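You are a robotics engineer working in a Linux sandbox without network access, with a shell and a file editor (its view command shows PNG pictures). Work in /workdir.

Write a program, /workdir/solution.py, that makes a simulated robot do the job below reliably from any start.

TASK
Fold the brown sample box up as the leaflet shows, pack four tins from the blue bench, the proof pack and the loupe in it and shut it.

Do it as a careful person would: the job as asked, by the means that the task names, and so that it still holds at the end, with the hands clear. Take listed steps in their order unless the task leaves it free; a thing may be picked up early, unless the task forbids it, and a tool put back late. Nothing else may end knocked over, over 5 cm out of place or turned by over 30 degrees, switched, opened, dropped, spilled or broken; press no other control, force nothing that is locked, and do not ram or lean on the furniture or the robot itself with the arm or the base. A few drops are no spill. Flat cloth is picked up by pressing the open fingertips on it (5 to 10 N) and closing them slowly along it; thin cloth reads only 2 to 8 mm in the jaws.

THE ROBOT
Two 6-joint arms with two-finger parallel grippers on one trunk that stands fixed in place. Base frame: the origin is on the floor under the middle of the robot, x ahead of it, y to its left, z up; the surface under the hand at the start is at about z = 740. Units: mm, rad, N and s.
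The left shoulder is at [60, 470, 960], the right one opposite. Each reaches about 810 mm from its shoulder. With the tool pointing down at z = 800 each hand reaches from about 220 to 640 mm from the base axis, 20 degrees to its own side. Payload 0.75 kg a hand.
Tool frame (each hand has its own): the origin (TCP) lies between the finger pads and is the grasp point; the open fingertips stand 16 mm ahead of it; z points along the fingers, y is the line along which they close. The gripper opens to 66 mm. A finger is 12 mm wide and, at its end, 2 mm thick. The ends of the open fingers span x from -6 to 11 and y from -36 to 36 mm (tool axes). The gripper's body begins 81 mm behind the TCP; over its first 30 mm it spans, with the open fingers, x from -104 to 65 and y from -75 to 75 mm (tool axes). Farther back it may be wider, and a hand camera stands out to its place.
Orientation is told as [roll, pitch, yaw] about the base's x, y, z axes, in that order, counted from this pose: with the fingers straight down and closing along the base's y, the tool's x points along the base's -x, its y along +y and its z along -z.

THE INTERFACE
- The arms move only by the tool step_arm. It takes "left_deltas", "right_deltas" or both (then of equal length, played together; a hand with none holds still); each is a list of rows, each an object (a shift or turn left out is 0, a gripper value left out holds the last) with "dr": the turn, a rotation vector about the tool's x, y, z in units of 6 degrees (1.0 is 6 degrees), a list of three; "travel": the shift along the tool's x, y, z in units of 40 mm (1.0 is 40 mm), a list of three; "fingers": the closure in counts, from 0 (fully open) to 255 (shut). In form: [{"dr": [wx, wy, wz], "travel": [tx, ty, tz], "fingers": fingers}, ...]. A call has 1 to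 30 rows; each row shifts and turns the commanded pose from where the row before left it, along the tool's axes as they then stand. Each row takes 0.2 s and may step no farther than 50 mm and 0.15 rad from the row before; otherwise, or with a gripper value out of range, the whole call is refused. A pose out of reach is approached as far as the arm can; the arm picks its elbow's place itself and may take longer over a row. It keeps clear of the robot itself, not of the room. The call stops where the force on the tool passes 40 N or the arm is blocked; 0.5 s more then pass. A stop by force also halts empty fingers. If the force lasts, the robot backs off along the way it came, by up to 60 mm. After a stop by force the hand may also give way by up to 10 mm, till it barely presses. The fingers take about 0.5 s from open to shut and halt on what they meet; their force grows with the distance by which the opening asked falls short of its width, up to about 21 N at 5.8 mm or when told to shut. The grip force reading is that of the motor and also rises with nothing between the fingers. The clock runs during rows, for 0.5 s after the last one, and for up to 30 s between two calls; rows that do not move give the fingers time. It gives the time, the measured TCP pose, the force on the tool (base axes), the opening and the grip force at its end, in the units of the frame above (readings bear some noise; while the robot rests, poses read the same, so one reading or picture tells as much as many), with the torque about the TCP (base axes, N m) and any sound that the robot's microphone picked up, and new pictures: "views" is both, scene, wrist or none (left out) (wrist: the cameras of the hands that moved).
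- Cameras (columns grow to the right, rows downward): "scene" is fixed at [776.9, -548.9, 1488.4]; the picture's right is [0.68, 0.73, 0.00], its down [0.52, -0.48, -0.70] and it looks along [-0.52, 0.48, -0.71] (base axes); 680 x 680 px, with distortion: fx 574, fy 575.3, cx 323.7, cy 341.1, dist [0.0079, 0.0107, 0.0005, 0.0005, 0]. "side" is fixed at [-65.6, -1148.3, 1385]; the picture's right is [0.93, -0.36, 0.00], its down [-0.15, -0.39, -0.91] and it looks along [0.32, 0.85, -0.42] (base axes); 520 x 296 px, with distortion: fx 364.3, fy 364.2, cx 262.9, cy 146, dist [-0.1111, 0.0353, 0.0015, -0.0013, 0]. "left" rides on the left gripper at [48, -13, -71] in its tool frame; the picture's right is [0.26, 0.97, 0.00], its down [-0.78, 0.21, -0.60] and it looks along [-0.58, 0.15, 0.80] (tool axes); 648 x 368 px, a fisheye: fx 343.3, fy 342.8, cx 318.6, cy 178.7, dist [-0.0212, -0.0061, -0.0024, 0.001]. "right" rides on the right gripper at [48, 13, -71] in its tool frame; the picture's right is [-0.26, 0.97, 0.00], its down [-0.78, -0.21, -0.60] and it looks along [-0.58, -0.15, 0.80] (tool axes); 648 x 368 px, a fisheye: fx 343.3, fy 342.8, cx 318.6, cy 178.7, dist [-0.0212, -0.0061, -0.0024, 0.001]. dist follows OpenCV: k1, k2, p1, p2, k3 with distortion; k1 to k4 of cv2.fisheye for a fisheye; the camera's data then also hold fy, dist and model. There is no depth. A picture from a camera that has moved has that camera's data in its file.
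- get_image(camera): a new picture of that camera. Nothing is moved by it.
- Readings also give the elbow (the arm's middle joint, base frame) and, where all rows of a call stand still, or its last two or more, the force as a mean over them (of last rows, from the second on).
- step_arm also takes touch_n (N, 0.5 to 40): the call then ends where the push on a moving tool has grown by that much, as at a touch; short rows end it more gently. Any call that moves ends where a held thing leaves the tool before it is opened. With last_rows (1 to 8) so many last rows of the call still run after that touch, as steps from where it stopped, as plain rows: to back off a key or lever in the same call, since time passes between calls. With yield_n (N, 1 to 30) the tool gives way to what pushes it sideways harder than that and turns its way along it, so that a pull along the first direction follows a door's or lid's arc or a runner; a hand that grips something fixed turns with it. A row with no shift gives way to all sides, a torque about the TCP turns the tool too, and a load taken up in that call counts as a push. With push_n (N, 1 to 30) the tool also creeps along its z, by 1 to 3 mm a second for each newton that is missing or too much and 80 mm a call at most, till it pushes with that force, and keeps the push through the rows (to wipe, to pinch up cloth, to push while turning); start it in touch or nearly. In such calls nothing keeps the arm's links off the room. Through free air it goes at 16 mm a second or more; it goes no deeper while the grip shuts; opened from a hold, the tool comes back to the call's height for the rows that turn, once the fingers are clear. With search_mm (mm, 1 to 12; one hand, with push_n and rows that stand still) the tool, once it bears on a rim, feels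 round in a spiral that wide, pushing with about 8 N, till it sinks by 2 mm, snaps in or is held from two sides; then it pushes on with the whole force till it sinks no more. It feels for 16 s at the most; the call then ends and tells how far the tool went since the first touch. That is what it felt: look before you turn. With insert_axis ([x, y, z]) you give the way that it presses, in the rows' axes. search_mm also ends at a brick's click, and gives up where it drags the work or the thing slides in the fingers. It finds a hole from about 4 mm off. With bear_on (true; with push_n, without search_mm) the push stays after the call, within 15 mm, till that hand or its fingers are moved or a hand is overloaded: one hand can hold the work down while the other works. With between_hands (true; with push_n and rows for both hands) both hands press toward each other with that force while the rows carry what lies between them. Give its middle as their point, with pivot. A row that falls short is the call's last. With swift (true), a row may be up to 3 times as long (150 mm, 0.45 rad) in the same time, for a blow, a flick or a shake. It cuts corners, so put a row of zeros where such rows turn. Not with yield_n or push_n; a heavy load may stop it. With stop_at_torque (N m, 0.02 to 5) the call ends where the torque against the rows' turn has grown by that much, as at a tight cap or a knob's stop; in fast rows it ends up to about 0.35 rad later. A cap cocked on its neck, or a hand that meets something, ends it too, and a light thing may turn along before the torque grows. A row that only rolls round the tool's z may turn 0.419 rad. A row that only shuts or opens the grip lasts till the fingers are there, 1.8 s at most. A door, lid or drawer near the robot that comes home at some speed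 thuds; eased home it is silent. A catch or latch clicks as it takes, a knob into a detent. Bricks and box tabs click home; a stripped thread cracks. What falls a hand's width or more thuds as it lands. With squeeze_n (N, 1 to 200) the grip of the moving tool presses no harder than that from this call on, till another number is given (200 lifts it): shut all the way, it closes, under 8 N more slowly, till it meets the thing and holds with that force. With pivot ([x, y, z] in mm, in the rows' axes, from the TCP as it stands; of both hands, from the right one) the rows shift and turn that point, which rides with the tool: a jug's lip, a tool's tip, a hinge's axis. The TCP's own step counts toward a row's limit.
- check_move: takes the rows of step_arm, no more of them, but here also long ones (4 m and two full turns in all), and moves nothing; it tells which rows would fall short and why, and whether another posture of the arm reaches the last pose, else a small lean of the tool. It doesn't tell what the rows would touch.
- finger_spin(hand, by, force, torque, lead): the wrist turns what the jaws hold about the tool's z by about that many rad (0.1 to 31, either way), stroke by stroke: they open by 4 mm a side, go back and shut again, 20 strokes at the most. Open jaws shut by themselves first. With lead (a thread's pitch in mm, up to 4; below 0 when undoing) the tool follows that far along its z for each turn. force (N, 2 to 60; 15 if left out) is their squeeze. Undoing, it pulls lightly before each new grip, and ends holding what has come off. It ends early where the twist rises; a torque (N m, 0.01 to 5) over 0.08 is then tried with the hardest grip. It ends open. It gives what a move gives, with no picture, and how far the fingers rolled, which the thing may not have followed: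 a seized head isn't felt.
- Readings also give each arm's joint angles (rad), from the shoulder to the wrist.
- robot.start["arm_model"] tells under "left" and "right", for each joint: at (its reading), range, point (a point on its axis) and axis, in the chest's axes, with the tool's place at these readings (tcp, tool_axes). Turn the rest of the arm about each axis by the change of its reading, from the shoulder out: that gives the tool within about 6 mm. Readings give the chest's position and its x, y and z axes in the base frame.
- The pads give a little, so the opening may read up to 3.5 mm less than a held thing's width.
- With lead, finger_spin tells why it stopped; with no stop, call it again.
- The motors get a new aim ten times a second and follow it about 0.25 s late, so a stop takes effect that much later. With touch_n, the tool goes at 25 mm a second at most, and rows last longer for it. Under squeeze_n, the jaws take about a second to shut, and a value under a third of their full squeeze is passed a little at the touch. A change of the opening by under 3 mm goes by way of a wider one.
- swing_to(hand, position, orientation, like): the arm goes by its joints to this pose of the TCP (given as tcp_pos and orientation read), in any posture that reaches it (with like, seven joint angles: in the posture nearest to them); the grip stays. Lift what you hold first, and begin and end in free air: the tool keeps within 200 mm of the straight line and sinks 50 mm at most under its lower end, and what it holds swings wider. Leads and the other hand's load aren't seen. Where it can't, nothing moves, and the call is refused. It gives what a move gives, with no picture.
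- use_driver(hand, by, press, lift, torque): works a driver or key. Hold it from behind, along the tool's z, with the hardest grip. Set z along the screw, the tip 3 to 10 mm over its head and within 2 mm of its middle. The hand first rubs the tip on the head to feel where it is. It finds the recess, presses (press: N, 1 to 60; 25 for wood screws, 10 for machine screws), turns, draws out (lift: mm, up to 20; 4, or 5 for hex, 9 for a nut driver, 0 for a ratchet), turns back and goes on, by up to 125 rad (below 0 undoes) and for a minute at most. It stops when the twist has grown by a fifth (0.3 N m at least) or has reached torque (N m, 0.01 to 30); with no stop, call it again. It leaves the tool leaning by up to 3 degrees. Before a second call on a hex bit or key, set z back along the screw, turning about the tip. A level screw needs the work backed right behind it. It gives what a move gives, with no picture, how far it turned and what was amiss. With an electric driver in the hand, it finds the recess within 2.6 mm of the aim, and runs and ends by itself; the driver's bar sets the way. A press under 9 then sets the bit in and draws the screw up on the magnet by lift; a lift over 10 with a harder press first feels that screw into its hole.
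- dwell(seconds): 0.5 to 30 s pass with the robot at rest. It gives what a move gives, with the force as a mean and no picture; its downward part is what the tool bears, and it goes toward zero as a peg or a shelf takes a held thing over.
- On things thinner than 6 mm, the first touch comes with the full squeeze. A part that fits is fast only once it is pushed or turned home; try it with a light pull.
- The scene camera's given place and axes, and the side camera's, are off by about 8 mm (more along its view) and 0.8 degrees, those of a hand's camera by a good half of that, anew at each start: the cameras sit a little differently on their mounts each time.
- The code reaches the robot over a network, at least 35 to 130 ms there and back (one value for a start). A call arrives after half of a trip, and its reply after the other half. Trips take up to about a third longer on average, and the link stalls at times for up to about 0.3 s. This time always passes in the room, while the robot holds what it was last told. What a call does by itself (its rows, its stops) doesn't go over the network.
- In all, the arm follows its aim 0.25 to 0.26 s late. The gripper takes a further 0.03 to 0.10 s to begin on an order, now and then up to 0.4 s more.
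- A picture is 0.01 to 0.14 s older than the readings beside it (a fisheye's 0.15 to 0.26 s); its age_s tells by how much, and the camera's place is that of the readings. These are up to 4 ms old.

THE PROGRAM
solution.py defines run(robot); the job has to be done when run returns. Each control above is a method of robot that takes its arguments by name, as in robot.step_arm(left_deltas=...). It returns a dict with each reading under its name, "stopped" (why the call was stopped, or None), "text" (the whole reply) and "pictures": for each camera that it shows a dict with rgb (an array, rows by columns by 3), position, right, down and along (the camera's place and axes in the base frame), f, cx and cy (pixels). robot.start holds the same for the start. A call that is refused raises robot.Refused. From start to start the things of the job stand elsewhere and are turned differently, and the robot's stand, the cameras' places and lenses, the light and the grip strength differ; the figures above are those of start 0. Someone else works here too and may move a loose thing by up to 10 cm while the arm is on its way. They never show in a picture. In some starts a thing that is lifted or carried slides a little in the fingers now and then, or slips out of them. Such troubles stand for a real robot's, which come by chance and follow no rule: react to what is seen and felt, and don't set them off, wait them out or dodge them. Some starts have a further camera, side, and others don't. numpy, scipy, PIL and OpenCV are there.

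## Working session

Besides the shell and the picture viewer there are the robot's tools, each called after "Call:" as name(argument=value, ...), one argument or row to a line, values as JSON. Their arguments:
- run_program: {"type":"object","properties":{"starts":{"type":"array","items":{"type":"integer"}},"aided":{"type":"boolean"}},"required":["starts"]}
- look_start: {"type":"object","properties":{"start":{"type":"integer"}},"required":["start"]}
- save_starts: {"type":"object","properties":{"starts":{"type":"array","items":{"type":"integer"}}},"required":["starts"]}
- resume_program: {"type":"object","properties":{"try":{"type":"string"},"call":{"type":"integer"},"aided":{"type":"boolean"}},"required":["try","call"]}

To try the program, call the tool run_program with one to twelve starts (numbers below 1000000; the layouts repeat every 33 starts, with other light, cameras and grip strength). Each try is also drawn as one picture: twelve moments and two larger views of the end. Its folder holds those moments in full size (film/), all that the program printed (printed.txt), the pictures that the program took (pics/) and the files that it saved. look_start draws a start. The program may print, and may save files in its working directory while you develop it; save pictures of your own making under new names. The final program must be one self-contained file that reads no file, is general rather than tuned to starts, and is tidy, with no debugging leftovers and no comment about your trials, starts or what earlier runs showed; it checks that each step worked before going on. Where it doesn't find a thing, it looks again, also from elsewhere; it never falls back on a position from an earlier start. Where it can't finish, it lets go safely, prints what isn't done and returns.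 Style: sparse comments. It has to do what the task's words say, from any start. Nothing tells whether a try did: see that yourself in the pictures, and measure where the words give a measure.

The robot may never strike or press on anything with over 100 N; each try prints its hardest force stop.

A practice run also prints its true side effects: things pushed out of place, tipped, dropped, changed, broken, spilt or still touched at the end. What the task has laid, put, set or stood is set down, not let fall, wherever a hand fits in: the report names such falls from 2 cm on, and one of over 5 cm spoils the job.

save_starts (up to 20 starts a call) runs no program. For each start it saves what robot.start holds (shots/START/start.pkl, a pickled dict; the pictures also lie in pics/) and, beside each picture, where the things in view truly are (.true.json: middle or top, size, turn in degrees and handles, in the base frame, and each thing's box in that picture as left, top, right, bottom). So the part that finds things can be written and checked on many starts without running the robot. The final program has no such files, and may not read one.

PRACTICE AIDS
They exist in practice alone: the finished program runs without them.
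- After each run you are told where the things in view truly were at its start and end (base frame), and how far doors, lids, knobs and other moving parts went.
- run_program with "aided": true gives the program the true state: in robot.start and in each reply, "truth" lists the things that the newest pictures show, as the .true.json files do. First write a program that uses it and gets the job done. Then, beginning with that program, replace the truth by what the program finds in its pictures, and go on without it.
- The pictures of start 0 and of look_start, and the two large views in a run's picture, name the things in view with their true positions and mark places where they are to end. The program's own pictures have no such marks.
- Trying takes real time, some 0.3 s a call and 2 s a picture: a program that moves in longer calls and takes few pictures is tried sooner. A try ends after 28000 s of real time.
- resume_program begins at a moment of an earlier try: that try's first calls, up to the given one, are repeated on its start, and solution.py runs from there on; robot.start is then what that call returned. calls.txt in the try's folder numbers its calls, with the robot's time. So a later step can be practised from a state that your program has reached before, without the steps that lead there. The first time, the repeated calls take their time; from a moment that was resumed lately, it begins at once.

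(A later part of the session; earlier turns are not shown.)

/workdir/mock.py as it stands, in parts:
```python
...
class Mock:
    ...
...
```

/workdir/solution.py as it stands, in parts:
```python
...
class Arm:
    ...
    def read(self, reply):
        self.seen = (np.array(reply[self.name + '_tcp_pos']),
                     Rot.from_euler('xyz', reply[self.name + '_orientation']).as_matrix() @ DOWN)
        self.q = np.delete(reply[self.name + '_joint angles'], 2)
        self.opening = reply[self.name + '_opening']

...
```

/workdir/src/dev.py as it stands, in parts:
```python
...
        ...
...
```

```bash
    def room(self, without):
        return Room(self.bench, self.box, [thing for thing in self.things + self.packed if thing is not without])

    def hand_for(self, thing):
        return 'left' if thing.xy[1] > 0 else 'right'

    def grips(self, thing, room):
        """Tool axes that could take the thing up, the best first."""
        hand, options = self.hand_for(thing), []
        radial = np.arctan2(*(thing.xy - shoulder(hand)[:2])[::-1])
        headings = radial + np.radians(np.arange(-100, 101, 10))
        for heading in (thing.yaw, thing.yaw + np.pi) if thing.kind == 'proof pack' else headings:
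            for tilt in (0, 12, 24, 34, -12, -24):
                R = pointing(rot(Z * heading) @ X, tilt)
                if all(reachable(hand, holding(thing.xy, lift, R)) for lift in (0, 60)):
                    gap = room.around(np.r_[thing.xy, BENCH] + bulk(R, OPEN))
                    options.append((min(gap, 16) - 0.12 * abs(tilt) - abs(wrap(heading - radial / 2)), R))
        require(options, f'the {thing.kind} is out of reach')
        return [R for _, R in sorted(options, key=lambda option: -option[0])]

    def aloft(self, hand, pose):
        p, R = backed(pose, 170)
        home = unit((shoulder(hand) - p) * [1, 1, 0])
        return next(((p + home * d, R) for d in range(0, 90, 15) if reachable(hand, (p + home * d, R))), (p, R))

    def pick(self, thing, R):
        hand = self.hand_for(thing)
        self.rig.fly({hand: self.aloft(hand, holding(thing.xy, 0, R))}, opening=OPEN)
        self.rig.move(hand, backed(holding(thing.xy, 0, R), 65), hold=2, views='wrist')
        (x, y), view = thing.xy, self.view(hand)
        found = [other for other in find_things([view], (x - 70, x + 70, y - 70, y + 70))
                 if other.kind == thing.kind and np.linalg.norm(other.xy - thing.xy) < 12]
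        if found:
            R = rot(Z * wrap(2 * (found[0].yaw - thing.yaw)) / 2) @ R
            thing.xy, thing.yaw = found[0].xy, found[0].yaw
        else:
            top = view.project(grid(x - 20, x + 20, y - 20, y + 20, 2, BENCH + THING_HEIGHT))
            require(sample(view.bare_bench(), top).mean() < 0.6, f'the {thing.kind} is gone from its place')
        pose = holding(thing.xy, 0, R)
        self.rig.move(hand, backed(pose, 26))
        self.rig.settle(hand)
        self.rig.move(hand, pose, step=9)
        require(self.arms[hand].pose[0][2] < pose[0][2] + 7, f'a finger came down on the {thing.kind}')
        self.clamp(hand, WIDTH[thing.kind] - 5, WIDTH[thing.kind] + 2, f'the {thing.kind}')
        return R

    def bring(self, thing, R, route, end):
        """Carry the thing along a route and set it down at a pose, or back where it was if that fails."""
        hand = self.hand_for(thing)
        arm, width = self.arms[hand], WIDTH[thing.kind]

        def set_down(pose):
            self.rig.move(hand, lifted(pose, 12), step=12, carrying=True)
            self.rig.settle(hand)
            self.rig.move(hand, pose, step=5, hold=1, carrying=True)
            require(arm.opening > width - 8, f'the {thing.kind} slipped out')
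            require(arm.pose[0][2] < pose[0][2] + 9, f'the {thing.kind} came down on something')
            self.rig.move(hand, opening=width + 7, hold=3)
            self.rig.move(hand, lifted(pose, 24), lifted(pose, 55), step=12)
            self.rig.move(hand, self.aloft(hand, pose))

        poses = [holding(xy, lift, R) for xy, lift in [(thing.xy, route[0][1])] + route[1:]]
        try:
            self.rig.move(hand, poses[0], step=12, carrying=True)
            self.rig.move(hand, *poses[1:], lifted(end, poses[-1][0][2] - end[0][2]), carrying=True)
            set_down(end)
        except Trouble:
            self.rig.wait(0.5)
            if arm.asked == 0 and arm.opening > width - 8:
                arm.rest()
                nearest = np.argmin([np.linalg.norm((pose[0] - arm.goal[0])[:2]) for pose in poses])
                self.rig.move(hand, lifted(arm.goal, poses[nearest][0][2] - arm.goal[0][2]), *poses[nearest::-1])
                set_down(holding(thing.xy, 0, R))
            raise

    def clear(self, zone):
        """Put the things that lie in a zone of the map aside."""
        away = distance_to(zone)
        for thing in sorted(self.things, key=lambda thing: -away[cells(thing.xy)]):
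            if not (zone & thing.covers(MAP)).any():
                continue
            hand, room, radius = self.hand_for(thing), self.room(thing), RADIUS[thing.kind]
            free = (away > radius + 6) & (self.bench.inland > radius + 8)
            for gap, R in itertools.product((24, 8), self.grips(thing, room)[:12:3]):
                ends = room.fits(bulk(R, OPEN), 8, (free & (room.gaps[0] > radius + gap))[cells(NODES)])
                route = room.route(hand, thing, R, ends)
                if route:
                    break
            require(route, f'there is no room to put the {thing.kind} aside')
            R = self.pick(thing, R)
            self.bring(thing, R, route, holding(route[-1][0], -0.8, R))
            thing.xy = route[-1][0]

    def berth(self, thing, R, room, over):
        """The pose at which the thing and the opened fingers have the most room in the box."""
        hand, options = self.hand_for(thing), []
        spots = grid(-60, 61, -37, 42, 4, 0).reshape(-1, 3)
        liking = (-0.2 * np.linalg.norm(spots[:, None, :2] - SLOTS, axis=-1).min(1)
                  - 3 * (spots[:, 1] * SIGN[hand] > 0) + (np.abs(spots[:, 0]) < 20))
        spots = self.box.point(spots)
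        square = self.box.place.value[2] - np.arctan2(R[1, 1], R[0, 1])
        for turn in wrap(square + np.radians(np.arange(0, 360, 90 if thing.kind == 'proof pack' else 15))):
            turned = rot(Z * turn) @ R
            gaps = room.around(spots[:, None] + Z * CARD + bulk(turned, WIDTH[thing.kind] + 7, thing))
            scores = np.minimum(gaps, 8) - 6 * (gaps < 1) + liking - 0.6 * abs(turn)
            options += [(scores[i], holding(spots[i, :2], CARD - 0.8, turned)) for i in np.argsort(-scores)[:12]]
        for _, pose in sorted(options, key=lambda option: -option[0]):
            way = line(holding(over, OVER_WALL, R), lifted(pose, OVER_WALL))
            if all(reachable(hand, each) for each in way):
                return pose
        raise Trouble(f'there is no room in the box for the {thing.kind}')

    def count_packed(self, hand):
        views = self.locate([hand], {'back': (self.box['back'], 0, 100)}, PEEK)
        x, y = self.box.place.value[:2]
        self.packed = []
        for thing in find_things(views, (x - 130, x + 130, y - 120, y + 120), floor=CARD):
            if self.inside(thing.xy) and thing.kind in self.missing():
                self.packed.append(thing)

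    def pack(self, count):
        if len(self.packed) >= count:
            return
        wanted = [thing for thing in self.things if thing.kind in self.missing()]
        require(wanted, 'not found: ' + ', '.join(self.missing()))
        thing = min(wanted, key=lambda thing: (thing.kind != 'proof pack', self.hand_for(thing) == 'left',
                                               np.linalg.norm(thing.xy - self.work[:2])))
        hand, room = self.hand_for(thing), self.room(thing)
        other, = set(HANDS) - {hand}
        self.rig.fly({other: station(other, LOOKOUT)})
        ends = np.linalg.norm(NODES - self.box.point([0, -20 * SIGN[hand], 0]), axis=-1) < 22
        for R in self.grips(thing, room):
            route = reachable(hand, holding(NODES[ends].mean(0)[:2], OVER_WALL, R)) and room.route(
                hand, thing, R, ends, OVER_WALL * self.inside(NODES))
            if route:
                break
        require(route, f'there is no way to the box for the {thing.kind}')
        planned = self.berth(thing, R, room, route[-1][0])
        self.bring(thing, self.pick(thing, R), route, planned)
        self.things.remove(thing)
        self.count_packed(hand)
        require(len(self.packed) >= count, f'the {thing.kind} is not seen in the box')


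class Folder(Carrier):
    def near_place(self):
        """The near side needs bench under the finger and room between the hand and the robot's stand."""
        return np.r_[max(412, self.bench.edge + 168), self.work[1:]]

    def lies_at(self, place, slack=1.0):
        return (np.abs(self.box.place.value - place) < slack * np.array([5, 7, 0.04])).all()

    def make_room(self):
        near, zone = self.near_place(), np.zeros(MAP.shape[:2], bool)
        for place in [*np.linspace(self.box.place.value, near, 8), *np.linspace(near, self.work, 4)[1:]]:
            zone |= card_height(Box(place)) > 0
        for place, patch in ((near, (-165, -140, -55, -15)), (self.work, (140, 165, -55, -15)),
                             (self.work, (-28, 18, -200, -175)), (self.work, (-15, 15, 310, 335))):
            zone[cells(Box(place).point(grid(*patch, 2, 0)))] = True
        self.clear(distance_to(zone) < 12)

    def drag_hold(self, hand, place):
        """Where on the blank a hand presses, and its tool axes, so that it reaches from here to the place."""
        spots = [(0, 150), (0, 200), (0, 250), (-60, 250)] if hand == 'left' else [
            (0, -60), (0, -105), (0, -155), (-60, -155)]
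        for tilt, (u, v) in itertools.product((25, 38), spots + [(50, v) for _, v in spots]):
            ends = [box.point([u, v, CARD]) for box in (self.box, Box(place))]
            R = pointing((np.mean(ends, 0) - shoulder(hand)) * [1, 1, 0], tilt)
            if all(self.bench.inland[cells(end)] > 15 and reachable(hand, (end + Z * 80 - R @ TIP, R)) for end in ends):
                return (u, v), R
        raise Trouble('the blank is out of reach')

    def drag(self, place, slack=1.0):
        for _ in range(3):
            if self.lies_at(place, slack):
                return
            for hand in HANDS:
                self.let_go(hand)
            holds = [self.drag_hold(hand, place) for hand in HANDS]

            def poses(at, height):
                return [(Box(at).point([*spot, height]) - R @ (TIP + X * 5), R) for spot, R in holds]

            start = self.box.place.value.copy()
            self.rig.fly(dict(zip(HANDS, poses(start, 80))), opening=0)
            self.rig.together(poses(start, 11), step=14)
            self.rig.together(poses(start, CARD), step=4)
            ways = [b[0] - a[0] for a, b in zip(poses(start, 0), poses(place, 0))]
            self.rig.press(**{hand: 2.8 * way / (np.linalg.norm(way) + 2) - 7.5 * Z for hand, way in zip(HANDS, ways)})
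            self.rig.together(*[poses(at, CARD) for at in np.linspace(start, place, 5)[1:]], hold=2)
            self.rig.press(left=0, right=0)
            self.rig.together(poses(place, 80), step=20)
            self.box.lay(place)
            self.locate()
        require(self.lies_at(place, 2 * slack), 'the blank does not slide to where it is to be folded')

    def haul(self):
        """Bring the erected box back within both hands' reach by its front wall."""
        if not self.lies_at(self.work, 2.2):
            self.grab_wall()
            self.box.lay(self.work)
            self.rig.move('right', self.at([0, -EAR, 15], pointing(X)), step=8, hold=2)
            self.locate(['right'])

    def pry(self, crease, out, length, R, push, lift):
        """Catch a flat panel's edge on the inside of an open finger and swing it up to 60 degrees."""
        crease = np.r_[crease, CARD / 2]
        tip = TIP + X * 6 * (R[2, 0] < -0.1) + Y * OPEN / 2 * np.sign(R[:, 1] @ out)
        edge, go = crease * [1, 1, 0] + out * length, self.guide('right', R, tip)

        def arc(degrees, short=9):
            return crease + (length - short) * raised(degrees, out)

        self.rig.fly({'right': self.at(edge + out * 7 + Z * 80, R, tip)}, opening=OPEN)
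        go(edge + out * 7 + Z * 12, step=12)
        self.rig.settle('right')
        go(edge + out * 7, step=4, push=-4 * Z, hold=1)
        # A first small lift leaves a gap under the edge, which the second stroke gets into.
        go(edge, step=3, push=-2 * Z - push * out, hold=1)
        go(push=-push * out, hold=1)
        go(edge + Z * 7, step=3, hold=1)
        go(edge + Z * 6 + out * 2, step=3, push=0, hold=1)
        go(edge + out * 2, step=3, push=-4 * Z, hold=1)
        go(edge - out, step=3, push=-3 * Z - push * out, hold=1)
        go(push=-Z - push * out, hold=1)
        go(push=Z - push * out, hold=1)
        go(*[arc(degrees, 2) - Z for degrees in (10, 20, 30)], step=4, push=lift * Z - push * out)
        go(arc(45, 4), arc(60, 8), step=5, push=-0.8 * push * out)
        return go, arc

    def raise_side(self, s):
        name, out = SIDES[s] + ' side', s * X
        if self.box[name] < 76:
            self.drag(self.work if s > 0 else self.near_place())
            self.pin('left', (0, 55, CARD), 19, 40)
            go, arc = self.pry([s * SIDE, -30], out, 44.3, pointing(Y, 25, out, 10), 5, 2)
            go(arc(80), arc(100), step=6, push=-3.5 * out)
            go(arc(120), arc(146), step=6, push=-2.5 * (out + Z), hold=1)
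            go(push=-4.4 * out - 10 * Z, hold=4)
            self.rig.wait(12)
            go(arc(110), arc(80), arc(70) + Z * 45, step=10, push=0)
            for ear in (' front ear', ' back ear'):
                self.box.expect(SIDES[s] + ear, -8, 8)
            self.locate(['right'], {name: (85, 0, 100)})
            require(self.box[name] >= 76, 'it does not stand')

    def fold_ear(self, su, sv):
        name = SIDES[su] + (' back ear' if sv > 0 else ' front ear')
        hand, top, seconds, enough = ('left', 155, 8, 65) if sv > 0 else ('right', 110, 0, 38)
        if self.box[name] >= enough:
            return
        if sv > 0:
            self.drag(self.work, 1.5)
            self.pin('right', (0, -68, CARD))
        else:
            self.pin('left', (0, 68, CARD), opening=40)

        def pose(degrees, up=0):
            ear = raised(degrees, sv * Y, -su * X)
            tilt = np.interp(degrees, [90, 150], [15 * (su > 0), -8]) * (sv > 0)
            R = axes_of(-raised(tilt, Z, ear), np.cross(ear, Z) * su * JAW_SIDE[su, sv])
            return self.at([su * SIDE, sv * EAR, 27 + up] + ear * 42, R)

        first, rest = max(self.box[name], 14), 0.56 * top
        self.rig.fly({hand: pose(first, 50)}, opening=OPEN)
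        self.rig.move(hand, pose(first), step=15)
        self.clamp(hand, 1, 5, 'the ear')
        self.rig.move(hand, *map(pose, np.linspace(first, top, 10)[1:]), hold=1)
        self.rig.wait(seconds)
        held = self.arms[hand].opening >= 1
        self.rig.move(hand, *map(pose, np.linspace(top, rest, 5)[1:]))
        self.rig.move(hand, opening=25, hold=1)
        self.rig.move(hand, pose(rest, 50))
        self.locate([hand], {name: (rest if held else 0, -16, 96)})
        require(self.box[name] >= enough, 'it does not stay in')

    def front_creases(self, front, top, inner):
        return {'front': (front, 0, 96), 'top': (top, 0, 96), 'inner': (inner, 0, 96)}

    def raise_front(self):
        """Stand the front wall up, and break the crease at its top between the fingers."""
        if self.box['top'] > 25:
            return
        self.pin('left', (0, 68, CARD), opening=40)
        go, arc = self.pry([-10, -END], -Y, 93.3, pointing(X, 0, -Y, 10), 4, 1)
        go(arc(75), arc(88), step=6, push=1.5 * Y, hold=1)
        self.jaws('right', [(-85, 60, -5, 40), (-85, 42, 0, 10)], side=-1, hold=1)

        def under_crease(degrees, lean):
            _, v, z = [0, -END, CARD / 2] + 40 * raised(degrees, -Y) + CARD / 2 * raised(degrees + 90, -Y)
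            return v, z, lean, 10

        self.arms['right'].want = -2 * (Y + Z)
        self.jaws('right', [under_crease(70, 10), under_crease(45, 20), under_crease(15, 30)])
        self.rig.wait(5)
        self.arms['right'].want = np.zeros(3)
        self.jaws('right', [under_crease(45, 10)])
        self.jaws('right', [(-95, 70, 5, 30), (-95, 105, 0, 30)], step=10)
        self.locate(['right'], self.front_creases(35, 49, 0))
        require(self.box['front'] > 15 and self.box['top'] > 25, 'it does not stand')

    def roll_inner_wall(self):
        arm = self.arms['right']
        self.pin('left', (0, 68, CARD), opening=40)
        self.rig.heard = ''
        self.rig.fly({'right': self.jaw_pose(0, -125, 105, -15, OPEN)}, opening=OPEN)
        self.jaws('right', [(-125, 70, -15, OPEN)], step=12)
        self.jaws('right', [(-85, 79, -15, OPEN), (-53, 72, -15, OPEN), (-43, 60, -15, OPEN), (-40, 46, -15, OPEN)])
        for key in ((-41, 36, -8, 43), (-46, 26, -4, 38), (-53, 16, 0, 31), (-56, 7, 0, 27), (-72, 7, 0, 11)):
            self.jaws('right', [key])
        for _ in range(3):
            self.rig.move('right', opening=0, hold=3)
            pinched = arm.opening < 11
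            self.rig.move('right', opening=40 if pinched else 24, hold=3)
            if pinched:
                break
        self.jaws('right', [(-50, 90, 0, OPEN)], step=15)
        if pinched:
            self.rig.fly({'right': self.at(WALL_TOP + Z * 25, pointing(Y))}, opening=0)
            go = self.guide('right', pointing(Y))
            go(WALL_TOP + [0, 1, 8], step=8)
            self.rig.settle('right')
            go(WALL_TOP + [0, 1, 1], step=4)
            for force in (6, 12, 20):
                go(push=-force * Z, hold=4)
            self.rig.press(right=0)
            go(WALL_TOP + Z * 45)
        self.locate(['right'], self.front_creases(90, 90, 90))
        require(pinched and self.box['front'] > 80, 'its tabs are not in their slots')

    def raise_back(self):
        """Tip the box towards its front, which lifts the lid's edge off the bench, and get a finger under it."""
        if self.box['back'] > 30:
            return
        self.let_go('left')
        self.rig.fly({'left': self.jaw_pose(0, 335, 110, 45, OPEN)}, opening=OPEN)
        self.haul()
        self.grab_wall()
        self.rig.press(right=-3 * Z)

        def tip_box(degrees):
            turn = rot(X * np.radians(degrees))
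            self.rig.move('right', self.at([0, -83, 0] + turn @ [0, 4.8, 15], turn @ pointing(X)), step=3, hold=2)

        def swing(*keys, radius=205, step=12):
            self.jaws('left', [(*on_lid(angle, 0, radius - WALL)[1:], lean, OPEN) for angle, lean in keys], step=step)

        self.jaws('left', [(335, 30, 45, OPEN)], step=20)
        tip_box(15)
        self.jaws('left', [(295, 20, 45, OPEN)], step=8)
        tip_box(0)
        self.rig.press(right=-15 * Z)
        swing((15, 45), (30, 45), (45, 40), (60, 30), (80, 15), (100, 5))
        self.rig.wait(8)
        swing((75, 15), (55, 35), (42, 35), step=25)
        swing((44, 35), radius=270, step=25)
        self.box.expect('lid', 0, 3)
        self.box.expect('flap', 0, 5)
        self.locate(['left'], {'back': (43, 0, 96)})
        require(self.box['back'] > 30, 'it does not stand')

    def crease(self, name, pose, top, enough, away):
        """Take a panel of the raised lid in the left jaws, bend it well past square and let it spring back."""
        first, rest = max(self.box[name], 0), 0.57 * top
        self.rig.fly({'left': backed(pose(first), away)}, opening=OPEN)
        self.rig.move('left', pose(first), step=15)
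        self.clamp('left', 1, 5, 'it')
        self.rig.move('left', *map(pose, np.linspace(first, top, 10)[1:]), hold=1)
        self.rig.wait(6)
        held = self.arms['left'].opening >= 1
        self.rig.move('left', *map(pose, np.linspace(top, rest, 5)[1:]))
        self.rig.move('left', opening=35, hold=2)
        self.rig.move('left', backed(pose(rest), away))
        self.locate(['left'], {'back': (self.box['back'], 0, 96), name: (rest if held else 0, 0, 96)})
        require(self.box[name] > enough, 'it does not stay in')

    def fold_wing(self, s):
        name, back, lid = SIDES[s] + ' wing', self.box['back'], self.box['lid']

        def pose(degrees):
            wing = partial(raised, flat=s * X, up=raised(back + lid + 90))
            fingers = -raised(np.interp(degrees, [50, 135], [0, 28]), raised(back + lid), wing(degrees))
            return self.at(on_lid(back, lid, 104, s * WING) + 21 * wing(degrees), axes_of(fingers, -wing(degrees + 90)))

        if self.box[name] <= 55:
            self.grab_wall()
            self.rig.press(right=-15 * Z)
            self.crease(name, pose, 138, 55, 110)

    def fold_flap(self):
        start = self.box['back'] + 0.77 * self.box['lid']

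        def pose(degrees):
            back = np.interp(degrees, [0, 130], [start, 15])
            point = on_lid(back, 0, LID) + 8 * raised(back + degrees)
            return self.at(point, pointing(X, 0, Y, 90 - back - degrees))

        if self.box['flap'] <= 58:
            self.pin('right', WALL_TOP + X * 10, 12, 40)
            self.crease('flap', pose, 130, 58, 70)
        self.locate(['right'])
        self.haul()

    def corner(self, slope, lean, u, along, swing, dip, finger, lift=0.0):
        """One fingertip on the lid; the other lies 'swing' degrees round from its front and 'dip' degrees under it."""
        normal = raised(slope - 90)
        other = raised(-dip, raised(swing, raised(slope), X), normal)
        R = axes_of(other * (raised(lean) @ other) - raised(lean), -other * finger)
        point = on_lid(90, slope - 90, along, u) + (CARD / 2 + lift + 6 * abs(R[:, 0] @ normal)) * normal
        return self.at(point, R, TIP + Y * finger * OPEN / 2)

    def shut(self):
        def far_wing(slope, inset, along=95, swing=90, dip=20, lift=0):
            return self.corner(slope, np.interp(slope, [131, 153], [41, 50]), 31.5 - inset, along, swing, dip, 1, lift)

        def near_wing(slope, inset, lift=2):
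            return self.corner(slope, np.interp(slope, [131, 152], [85, 100]), inset - 31.5, 105, -90, 20, -1, lift)

        def flap(slope, inset, lift=0, dip=18):
            return self.corner(slope, slope - 80, -30, 92 - inset, 0, dip, -1, lift)

        def behind(slope, along=125):
            back = min(slope, 90)
            return *(on_lid(back, slope - back, along) - CARD / 2 * raised(slope + 90))[1:], 45, OPEN

        rig, left, right = self.rig, *self.arms.values()
        self.locate(HANDS, {'back': (self.box['back'], 0, 96), 'lid': (self.box['lid'], 0, 96)})
        self.haul()
        slope = self.box['back'] + 0.75 * self.box['lid']
        if slope < 95:
            self.pin('right', WALL_TOP + X * 10, 12, 40)
            rig.fly({'left': self.jaw_pose(-10, 300, 200, 20, OPEN)})
            self.jaws('left', [behind(slope - 5, 190)], u=-10, step=25)
            self.jaws('left', [behind(slope - 5), behind(slope + 15)], u=-10, step=14)
            self.jaws('left', [behind(angle) for angle in np.linspace(slope + 30, 131, 6)], u=38, step=12)
            rig.move('left', far_wing(131, -7, 125, 0, -8), far_wing(131, -7, 120, 45, -8),
                     far_wing(131, -12, 110, 90, -8), far_wing(131, -12))
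            self.holds.pop('right')
            rig.press(right=0)
            rig.move('right', self.at([0, -120, 75], pointing(Y, 40)), self.at([-70, -120, 190], pointing(Y, 10)))
        else:
            rig.fly({'left': far_wing(131, -12, lift=70), 'right': self.at([-70, -120, 190], pointing(Y, 10))})
            rig.move('left', far_wing(131, -12), step=10)
        rig.move('right', near_wing(131, -12, 50))
        rig.move('right', near_wing(131, -12), step=10)

        left.want, right.want = -3 * X, 3 * X
        rig.together((far_wing(131, 4), near_wing(131, 4)), hold=1)
        rig.together(*[(far_wing(angle, 4), near_wing(angle, 4)) for angle in (138, 146, 153)])
        require(left.pose[0][2] < left.goal[0][2] + 9, 'a wing is caught on a side wall')
        left.want, right.want = np.zeros(3), np.zeros(3)
        rig.together((far_wing(153, -10), near_wing(153, -10)))

        rig.move('right', near_wing(153, -10, 60), flap(151, -22, 60))
        rig.move('right', flap(151, -22, 20), step=10)
        rig.settle('right')
        rig.move('right', flap(155, -22), step=6)
        rig.move('left', far_wing(153, -10, lift=25), step=8)
        rig.move('left', backed(left.goal, 40))
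        go = self.guide('left', pointing(Y, -40), TIP + X * 6)
        go([40, 90, 110], [0, 115, 70])
        go([-30, 100, 27], step=12)
        rig.settle('left')
        go([-30, 83, 27], step=4)

        left.want, right.want = -1.5 * Y, 1.5 * Y
        rig.move('right', flap(158, -18), flap(159, 2), step=5, hold=1)
        rig.move('right', flap(166, 2), flap(171, 2), step=5)
        require(right.pose[0][2] < right.goal[0][2] + 9, 'the flap is caught on the front wall')
        left.want, right.want = np.zeros(3), np.zeros(3)
        rig.move('right', flap(172, -3, 0, -5), flap(180, -3, 0, -10), step=5)
        rig.press(right=-8 * Z)
        rig.wait(10)
        rig.press(right=0)
        rig.together((self.at([0, 130, 80], pointing(Y, -40)), lifted(right.goal, 90)), step=20)
        rig.wait(3)
        for name in ('far wing', 'near wing', 'flap', 'far back ear', 'near back ear'):
            self.box.expect(name, 90, 1)
        self.locate(HANDS, {'back': (90, 40, 96), 'lid': (90, 0, 96)})
        require(self.box['back'] + self.box['lid'] > 172, 'the lid springs up again')

    def steps(self):
        yield 'find the blank and the things', self.survey, ()
        yield 'make room round the blank', self.make_room, None
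        for s, side in SIDES.items():
            yield f'raise the {side} side', partial(self.raise_side, s), [side + ' side']
        for (sv, end), (su, side) in itertools.product(((1, 'back'), (-1, 'front')), SIDES.items()):
            yield f'fold the {side} {end} ear in', partial(self.fold_ear, su, sv), [f'{side} {end} ear']
        yield 'raise the front wall', self.raise_front, ['front', 'top']
        yield 'roll the inner wall over', self.roll_inner_wall, ['front', 'top', 'inner']
        yield 'raise the back wall', self.raise_back, ['back']
        for s in (1, -1):
            yield f'fold the {SIDES[s]} wing in', partial(self.fold_wing, s), ['back', SIDES[s] + ' wing']
        yield 'fold the flap in', self.fold_flap, ['back', 'flap']
        total = sum(WANTED.values())
        for count in range(1, total + 1):
            yield f'pack thing {count} of {total}', partial(self.pack, count), None
        yield 'shut the lid', self.shut, ['back', 'lid']

    def look_again(self, creases):
        """After a mishap: the box with the creases that were being worked, or else the loose things."""
        self.retreat()
        if self.bench:
            self.locate(HANDS, {name: (self.box[name], 0, 96) for name in creases or ()})
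        if creases is None:
            if self.box['front'] > 80:
                self.count_packed('right')
            self.scan()

    def insist(self, what, step, creases):
        for attempt in range(TRIES):
            try:
                if attempt:
                    self.look_again(creases)
                step()
                return True
            except Trouble as trouble:
                print(f'Could not {what}: {trouble}')
        return False


TRIES = 5
JAW_SIDE = {(1, 1): 1, (-1, 1): 1, (1, -1): 1, (-1, -1): 1}


def run(robot):
    folder = Folder(robot)
    steps = list(folder.steps())
    while steps and folder.insist(*steps[0]):
        steps.pop(0)
    if steps:
        try:
            folder.retreat()
        except Trouble as trouble:
            print(f'Could not draw the hands back: {trouble}')
        print('Not done: ' + '; '.join(step[0] for step in steps))
    else:
        print('The box is folded, packed and shut.')
P
cat >> src/sight.py <<'P'


def blank_in(view):
    box = Box([400, 0, 0])
    share = search(box, [view], np.radians(np.arange(-90, 91, 3)))
    return share, box


def has_moved(before, after):
    share, box = blank_in(before)
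    match(box, [before], (20, 12, 6, 4))
    first = box.place.value.copy()
    match(box, [after], (20, 12, 6, 4))
    shifted = (np.abs(box.place.value - first) > [3, 3, 0.02]).any()
    return share > 0.3 and (shifted or misfit(box, [after]) > misfit(box, [before]) + 0.15)


def calibrate(views):
    """Fit the flat blank, the cameras' mounts and the arms' joint errors to all views together."""
    box, done = None, []
    cameras = {view.camera: [other for other in views if other.camera is view.camera] for view in views}
    for own in cameras.values():
        own.sort(key=lambda view: -np.sum(sample(view.kind, view.project(grid(200, 650, -350, 400, 10, BENCH))) > 0))
        share, seen = blank_in(own[0])
        require(share > 0.15, 'the flat blank is not in sight')
        box = box or Box(seen.place.value)
        align(own[0], seen.place.value, box)
    for rank in itertools.zip_longest(*cameras.values()):
        for view in filter(None, rank):
            view.place()
            match(box, [view], (30, 20, 12, 6, 4) if len(done) < 14 else (16, 8, 4), done)
            done.append(view)
    for camera, own in cameras.items():
        tones = np.concatenate([view.card_tones(box) for view in own])
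        require(len(tones), 'the flat blank is not in sight')
        camera.card = np.median(tones, 0)
        for view in own:
            view.colours()
        if camera.joints:
            own[0].find_fingers(own)
    match(box, views, (6, 4, 3), [])
    return box
P
sed -i '1s/.*/import copy\nimport itertools\nimport re/' src/kin.py
cat > src/dev.py <<'P'


import pickle,base64,zlib,traceback,sys,time
np.set_printoptions(suppress=True,linewidth=200)
LOG=[];CALL=[0]
def log(*a): LOG.append(' '.join(map(str,a)))
def f1(v): return '('+','.join('%.1f'%x for x in v)+')'
def f0(v): return '('+','.join('%.0f'%x for x in v)+')'
TN={'back wall':'back','lid':'lid','lid flap':'flap','inner wall':'inner','front wall':'front','wall top':'top','left lid wing':'nw','right lid wing':'fw','left side':'ns','right side':'fs','left back ear':'nbe','right back ear':'fbe','left front ear':'nfe','right front ear':'ffe'}
def short(n): return n if ' ' not in n else ''.join(w[0] for w in n.split())
def truthline(reply):
    T=reply.get('truth') or []
    o=' '.join(sorted({'%s=%.0f'%(TN.get(t['name'][17:],t['name']),t['now']) for t in T if abs(t.get('now',0))>1.9}))
    b=['box %d %d %d y%d t%d'%(*t['centre'],t['yaw'],t['tilt']) for t in T if t['name']=='brown sample box'][:1]
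    return ' '.join(b+[o])
def run(robot):
    mock=type(robot).__name__=='Mock'
    g=Folder(robot);states={};first=0
    if STATE:
        class U(pickle.Unpickler):
            def persistent_load(s,n): return globals()[n]
        first,CALL[0],d=U(__import__('io').BytesIO(zlib.decompress(base64.b64decode(STATE)))).load();vars(g).update(d);g.rig.arms=g.arms
        for a in g.arms.values(): a.read(robot.start)
    take=g.rig.take
    def take2(reply):
        take(reply);CALL[0]+=1
        fr=[f for f in traceback.extract_stack() if hasattr(Folder,f.name) and f.name not in('insist','__init__')]
        s='%d %.0fs %s'%(CALL[0],reply['time_s'],'>'.join('%s:%d'%(f.name,f.lineno-getattr(Folder,f.name).__code__.co_firstlineno) for f in fr[-2:]))
        for h,a in g.arms.items():
            key=(tuple(a.goal[0].round(1)),a.asked,tuple(a.want))
            if g.box and getattr(a,'last',None)!=key:
                c,B=g.box.frame;t=lambda P:B.T@(P[0]+P[1]@TIP-c)
                s+=' %s%s e%s F%s w%.1f'%(h[0].upper(),f0(t(a.goal)),f1(t(a.pose)-t(a.goal)),f0(reply[h+'_ft_force']),a.opening)
            a.last=key
        if reply.get('heard'): s+=' HEARD '+str(reply['heard'])
        if reply['stopped']: s+=' STOP '+reply['stopped'][:70]
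        for k in reply:
            if 'out of reach' in k: s+=' SHORT '+k+str(reply[k])[:200]
        log(s)
    g.rig.take=take2
    loc=g.locate
    def locate(*a,**k):
        V=loc(*a,**k)
        log('  LOC',f1(g.box.place.value*[1,1,57.3]),' '.join(sorted('%s=%.0f'%(short(n),g.box[n]) for n in NAMES if abs(g.box[n])>1.9)),'mis %.3f'%misfit(g.box,V),[len(v.misses) for v in V])
        log('  TRU',truthline(g.rig.reply))
        REC.append((CALL[0],a,k,dump(g.box),{n:({q:w for q,w in p.items() if q!='rgb'}) for n,p in g.rig.reply['pictures'].items()},{q:w for q,w in g.rig.reply.items() if q not in('pictures','text')}))
        return V
    def dump(o):
        class P(pickle.Pickler):
            def persistent_id(s,x): return x.__name__ if isinstance(x,type) and x.__name__ in('Box','Unknown','Arm','Camera','Bench','Thing') else None
        b=__import__('io').BytesIO();P(b,2).dump(o);return zlib.compress(b.getvalue())
    REC=[]
    if mock: robot.attach(g,globals())
    else: g.locate=locate
    steps=list(g.steps())
    try:
        for i,st in list(enumerate(steps))[first:LAST]:
            states[i]=(CALL[0],dump((i,CALL[0],{k:v for k,v in vars(g).items() if k!='rig' and not callable(v)})))
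            log('STEP',i,st[0],'call',CALL[0]);n=len(LOG)
            def step():
                try: st[1]()
                except Trouble as e: log('  TROUBLE',e);raise
            ok=g.insist(st[0],step,st[2])
            if i<2 or st[2] is None:
                log('  THINGS',' '.join(t.kind[0]+f0(t.xy)+'%.2f'%t.score for t in g.things),'PACKED',' '.join(t.kind[0]+f0(t.xy)+'%.2f'%t.score for t in g.packed))
            if i==0 and ok: log('  CAL',*[f1(np.degrees(a.joints.value)) for a in g.arms.values()],'edge',g.bench.edge,'box',f1(g.box.place.value*[1,1,57.3]),truthline(g.rig.reply))
            if not ok: print('FAILED',i,st[0]);break
        else: print('END OK %.0f s'%g.rig.reply['time_s'])
    except Exception as e:
        print('EXC',repr(e)[:200]);log(traceback.format_exc())
        if mock: raise
    if not mock:
        open('log.txt','w').write('\n'.join(LOG)+'\n');pickle.dump(states,open('states.pkl','wb'));pickle.dump(REC,open('rec.pkl','wb'))
P
cat > mk.py <<'P'
# mk.py final | mk.py [last=N] [tries=N] [run=047_start33 step=K]
import sys,pickle,base64
o=dict(a.split('=') for a in sys.argv[1:] if '=' in a)
s=''.join(open(f'src/{f}.py').read() for f in('kin','arms','sight','things','bench','job'))
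if 'final' not in sys.argv:
    st=None
    if 'run' in o:
        call,b=pickle.load(open(f"runs/{o['run']}/states.pkl",'rb'))[int(o['step'])];st=base64.b64encode(b);print('resume at call',call)
    s+=open('src/dev.py').read()+f"STATE={st!r}\nLAST={o.get('last',99)}\n"+(f"TRIES={o['tries']}\n" if 'tries' in o else '')
    if 'add' in o: s+=open(o['add']).read()
open('solution.py','w').write(s)
P
cp mock.py old/mock_v1.py; cat > mock.py <<'P'
# kinematic dry run of the dev build: python3 mock.py start...   (perception replaced by truth)
import sys,pickle,numpy as np,util,traceback,time
from scipy.spatial.transform import Rotation as Rot
from scipy.spatial.distance import cdist
S={'__name__':'sol'};exec(compile(open('solution.py').read(),'solution.py','exec'),S);globals().update({k:v for k,v in S.items() if k[0]!='_'})
src=open('exp/off.py').read();exec(src[src.index('REF='):src.index('def draw')])
class Mock:
    class Refused(Exception):pass
    def __init__(s,n):
        s.n=n;s.start=util.load(n);s.r=dict(s.start);s.aim={h:Arm(h,s.start).aim for h in HANDS};s.stat={};s.trail=[]
    def attach(s,g,G):
        s.g=g;T=util.truth(s.n);s.room=None
        def look(hands,spot,scene=True):
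            for h in hands: g.let_go(h)
            g.rig.fly({h:station(h,spot) for h in hands},opening=66,hold=2);return []
        g.look=look
        def survey():
            look(HANDS,OVER_THINGS[1])
            for h in HANDS:
                for sp in OVER_BLANK+OVER_THINGS[:1]: look([h],sp)
            look(HANDS,LOOKOUT)
            g.box=Box(boxpose(T));g.things=[Thing(t['name'],t['centre'][:2],np.radians(t['yaw'])) for t in T if t['name'] in WANTED]
            V=[View(Camera(),p) for p in s.start['pictures'].values()]
            for v in V: v.bare_bench=(lambda b,v:lambda:np.maximum(b(),0))(v.bare_bench,v)
            g.bench=Bench(V,g.box,g.things);b=g.bench
            b.edge=min((195,245,295),key=lambda e:abs(e+20-b.edge))
            rows=(b.inland>0).any(1);b.inland=distance_to((MAP[...,0]<b.edge)|~rows[:,None])
            b.height[(MAP[...,0]>185)&(MAP[...,0]<b.edge+340)]=0
            for t in g.things: b.height[t.covers(MAP,70)&(MAP[...,0]>185)]=0
            g.work=np.array([WORK_X,np.clip(g.box.point([0,70,0])[1]-70,*WORK_Y),0.])+OFF
        g.survey=survey
        def locate(hands=HANDS,creases=None,spot=LOOKOUT):
            look(hands,spot)
            for k,v in (creases or {}).items(): g.box.expect(k,v[0],5)
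            if 'flap' in (creases or {}): g.box.expect('back',25,5)
            return []
        g.locate=locate
        g.view=lambda h:None;G['find_things']=lambda V,b,**k:list(s.packed) if k else [t for t in g.things]
        s.packed=[];bring=g.bring
        def bring2(t,R,route,end):
            bring(t,R,route,end);xy=(end[0]+end[1]@GRIP)[:2]
            if g.inside(xy): s.packed.append(Thing(t.kind,xy,np.arctan2(end[1][1,1],end[1][0,1])+np.pi/2))
            s.trail.append('%s%s>%s n%d h%d t%.0f'%(t.kind[0],f0(t.xy),f0(xy-g.work[:2]*g.inside(xy)),len(route),max(r[1] for r in route),np.degrees(np.arccos(-R[2,2]))))
        g.bring=bring2
    def note(s,k,v):
        step=[l for l in LOG if l.startswith('STEP')][-1].split()[1];d=s.stat.setdefault(k,{});d[step]=min(d.get(step,1e9),v)
    def step_arm(s,**k):
        r=dict(s.r);r['stopped']=None;n=max(len(k.get(h+'_deltas',[])) for h in HANDS);r['time_s']+=n*.2+.6
        for i in range(n):
            P={}
            for h in HANDS:
                if h+'_deltas' in k:
                    row=k[h+'_deltas'][i];p,R=s.aim[h];t=np.array(row['travel'])*40;d=np.array(row['dr'])*np.radians(6)
                    assert np.linalg.norm(t)<=50 and np.linalg.norm(d)<=.15
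                    s.aim[h]=(p+R@t,R@rot(d))
                    if 'fingers' in row:
                        w=66*(1-row['fingers']/255);f=sys._getframe()
                        while f and w<1:
                            if f.f_code.co_name=='clamp': w=f.f_locals['thinnest']+1
                            f=f.f_back
                        r[h+'_opening']=w
                    q=inverse(h,*s.aim[h],near=np.delete(r[h+'_joint angles'],2))
                    s.note('reach',605.9-np.linalg.norm(s.aim[h][0]-s.aim[h][1][:,2]*PALM-shoulder(h)));s.note('q5',np.degrees(q[4]));s.note('lim',np.degrees(np.minimum(q-Q_LOW,Q_HIGH-q).min()))
                    q=q+SAG*gravity(h,q);p,R=chain(h,q)[:2]
                    r[h+'_tcp_pos']=p;r[h+'_orientation']=Rot.from_matrix(R@DOWN).as_euler('xyz');r[h+'_joint angles']=np.insert(q,2,0)
                pts=np.r_[hand_points(r[h+'_opening']),[(x,y,z) for x in(-30,30) for y in(-30,30) for z in(-140,-170,-200,-230)]]
                P[h]=W=s.aim[h][0]+pts@s.aim[h][1].T
                s.note('stand',np.maximum(W[:,0]-180,np.maximum(W[:,2]-833,773-W[:,2])).min())
            s.note('hands',cdist(*P.values()).min())
        s.r=r;return r
    def dwell(s,seconds): s.r=dict(s.r);s.r['time_s']+=seconds;return s.r
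OFF=np.array([float(x) for x in ([a[4:] for a in sys.argv if a.startswith('off=')]+['0,0,0'])[0].split(',')])
for n in [int(a) for a in sys.argv[1:] if a.isdigit()]:
    LOG.clear();m=Mock(n);t=time.time();print('##',n,end=' ');S['run'](m)
    print('  ','; '.join(m.trail),'%.0fs'%(time.time()-t))
    print('  ',' | '.join(k+' '+' '.join('%s:%.0f'%kv for kv in m.stat[k].items() if kv[1]<lim) for k,lim in dict(reach=20,q5=20,lim=10,stand=20,hands=30).items()))
    open('/tmp/mock.log','w').write('\n'.join(LOG))
P
python3 --version; python3 mk.py tries=1 && python3 mock.py 24
```

```text
Python 3.13.15
## 24 END OK 834 s
   p(386,-320)>(0,-25) n18 h54 t0; t(462,-279)>(-56,-21) n16 h54 t0; t(549,-331)>(56,-21) n19 h54 t0; t(610,250)>(0,31) n22 h54 t12; l(537,337)>(-48,39) n24 h54 t0; t(270,390)>(48,27) n39 h54 t0 12s
   reach 17:13 18:13 19:15 | q5 2:9 3:8 11:18 | lim 3:7 17:7 18:8 19:9 | stand 4:19 6:19 | hands 2:30 3:13 4:14 9:21 10:13 20:4
```

```bash
cd /workdir && python3 - <<'P'
s=open('mock.py').read()
s=s.replace("d[step]=min(d.get(step,1e9),v)\n","d[step]=min(d.get(step,1e9),v)\n        if v<dict(reach=12,q5=12,lim=6,stand=15,hands=22)[k]: log('  LOW',k,'%.0f'%v,getattr(s,'who','') if k=='hands' else '')\n")
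s=s.replace("            s.note('hands',cdist(*P.values()).min())","            D=cdist(*P.values());i,j=np.unravel_index(D.argmin(),D.shape);s.who=f0(pts[i])+f0(pts[j])+f0(P['left'][i]-P['right'][j]);s.note('hands',D.min())")
open('mock.py','w').write(s)
P
python3 mock.py 24 >/dev/null; grep -A1 LOW /tmp/mock.log | cut -c1-110 | grep -v '^--' | awk '/LOW/{k=$2; if(!(k in m)||$3<m[k]){m[k]=$3;l[k]=$0};next}{for(k in l)print l[k];delete m;delete l;print}'
```

```text
  LOW q5 10 
24 57s raise_side:3>drag:13 L(3,147,13) e(-3.6,2.8,-7.9) F(-0,1,0) w0.0 R(3,-56,13) e(-3.5,-2.8,-7.1) F(0,0,0)
  LOW q5 9 
25 58s raise_side:3>drag:14 L(3,147,5) e(-2.6,1.6,-6.8) F(-0,1,0) w0.0 R(3,-56,5) e(-2.4,-1.5,-6.1) F(0,0,0) w
  LOW q5 9 
26 59s raise_side:3>drag:16 L(3,147,5) e(2.0,20.3,-18.5) F(-0,1,0) w0.0 R(3,-56,5) e(-4.1,-6.1,-12.7) F(0,0,0)
  LOW q5 10 
27 63s raise_side:3>drag:17 L(52,200,5) e(3.0,17.6,-6.8) F(-0,1,0) w0.0 R(57,-3,5) e(-2.5,-7.4,-16.2) F(0,0,0)
  LOW q5 9 
66 135s raise_side:3>drag:17 L(-41,147,5) e(-15.6,2.6,-7.5) F(-0,1,0) w0.0 R(-41,-57,5) e(-18.1,-1.8,-8.6) F(0
  LOW q5 8 
67 136s raise_side:3>drag:18 L(-41,147,5) e(-0.6,-0.9,4.4) F(-0,1,0) w0.0 R(-41,-57,5) e(-0.4,1.1,5.6) F(0,0,0
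  LOW q5 11 
68 137s raise_side:3>drag:19 L(-41,147,82) e(1.2,-3.3,7.1) F(-0,1,0) w0.0 R(-41,-57,82) e(0.7,3.6,8.6) F(0,0,0
  LOW hands 21 (-110,35,-134)(-110,0,-89)(-12,15,-8)
94 175s raise_side:7 R(35,-25,29) e(-16.0,6.1,-3.8) F(0,0,0) w66.0
  LOW hands 13 (-110,35,-134)(-110,0,-89)(-2,12,5)
95 177s raise_side:8 R(35,-25,29) e(-31.3,5.2,-17.4) F(0,0,0) w66.0
  LOW hands 21 (-110,35,-134)(-110,35,-89)(6,20,-3)
97 191s raise_side:10 R(76,-25,88) e(3.7,-0.4,5.9) F(0,0,0) w66.0
  LOW hands 14 (-110,-35,-89)(-110,35,-89)(-1,8,-11)
109 219s fold_ear:21 L(-79,40,27) e(-10.0,15.3,-19.9) F(-0,1,0) w2.0
  LOW hands 21 (-110,35,-89)(-110,-35,-89)(1,21,-6)
192 392s roll_inner_wall:23 R(0,-77,49) e(-6.5,-8.6,-19.1) F(0,0,0) w0.0
  LOW hands 21 (-110,35,-89)(-110,-35,-89)(1,21,-2)
194 395s roll_inner_wall:24 R(0,-77,49) e(-0.8,-1.5,-3.5) F(0,0,0) w0.0
  LOW hands 13 (19,-23,-24)(30,30,-230)(10,4,7)
213 431s raise_back:22>jaws:7 L(-0,13,206) e(-0.3,-0.5,-7.4) F(-0,1,0) w66.0
  LOW hands 4 (-4,-33,16)(-110,-35,-89)(1,1,3)
390 767s shut:23>jaws:7 L(38,-23,165) e(-0.1,-1.1,-7.5) F(-0,1,0) w66.0
  LOW hands 8 (16,48,-14)(1,-48,-14)(6,0,-5)
396 781s shut:36 L(59,12,112) e(-19.5,-11.8,7.1) F(-0,1,0) w66.0 R(-59,10,123) e(20.3,-7.0,-0.2) F(0,0,0) w66.
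  LOW hands 12 (22,58,-36)(-11,-44,-4)(10,5,-2)
397 783s shut:37 L(59,-7,82) e(-21.5,-10.5,-9.9) F(-0,1,0) w66.0 R(-59,-14,90) e(18.0,-6.0,12.2) F(0,0,0) w66.
```

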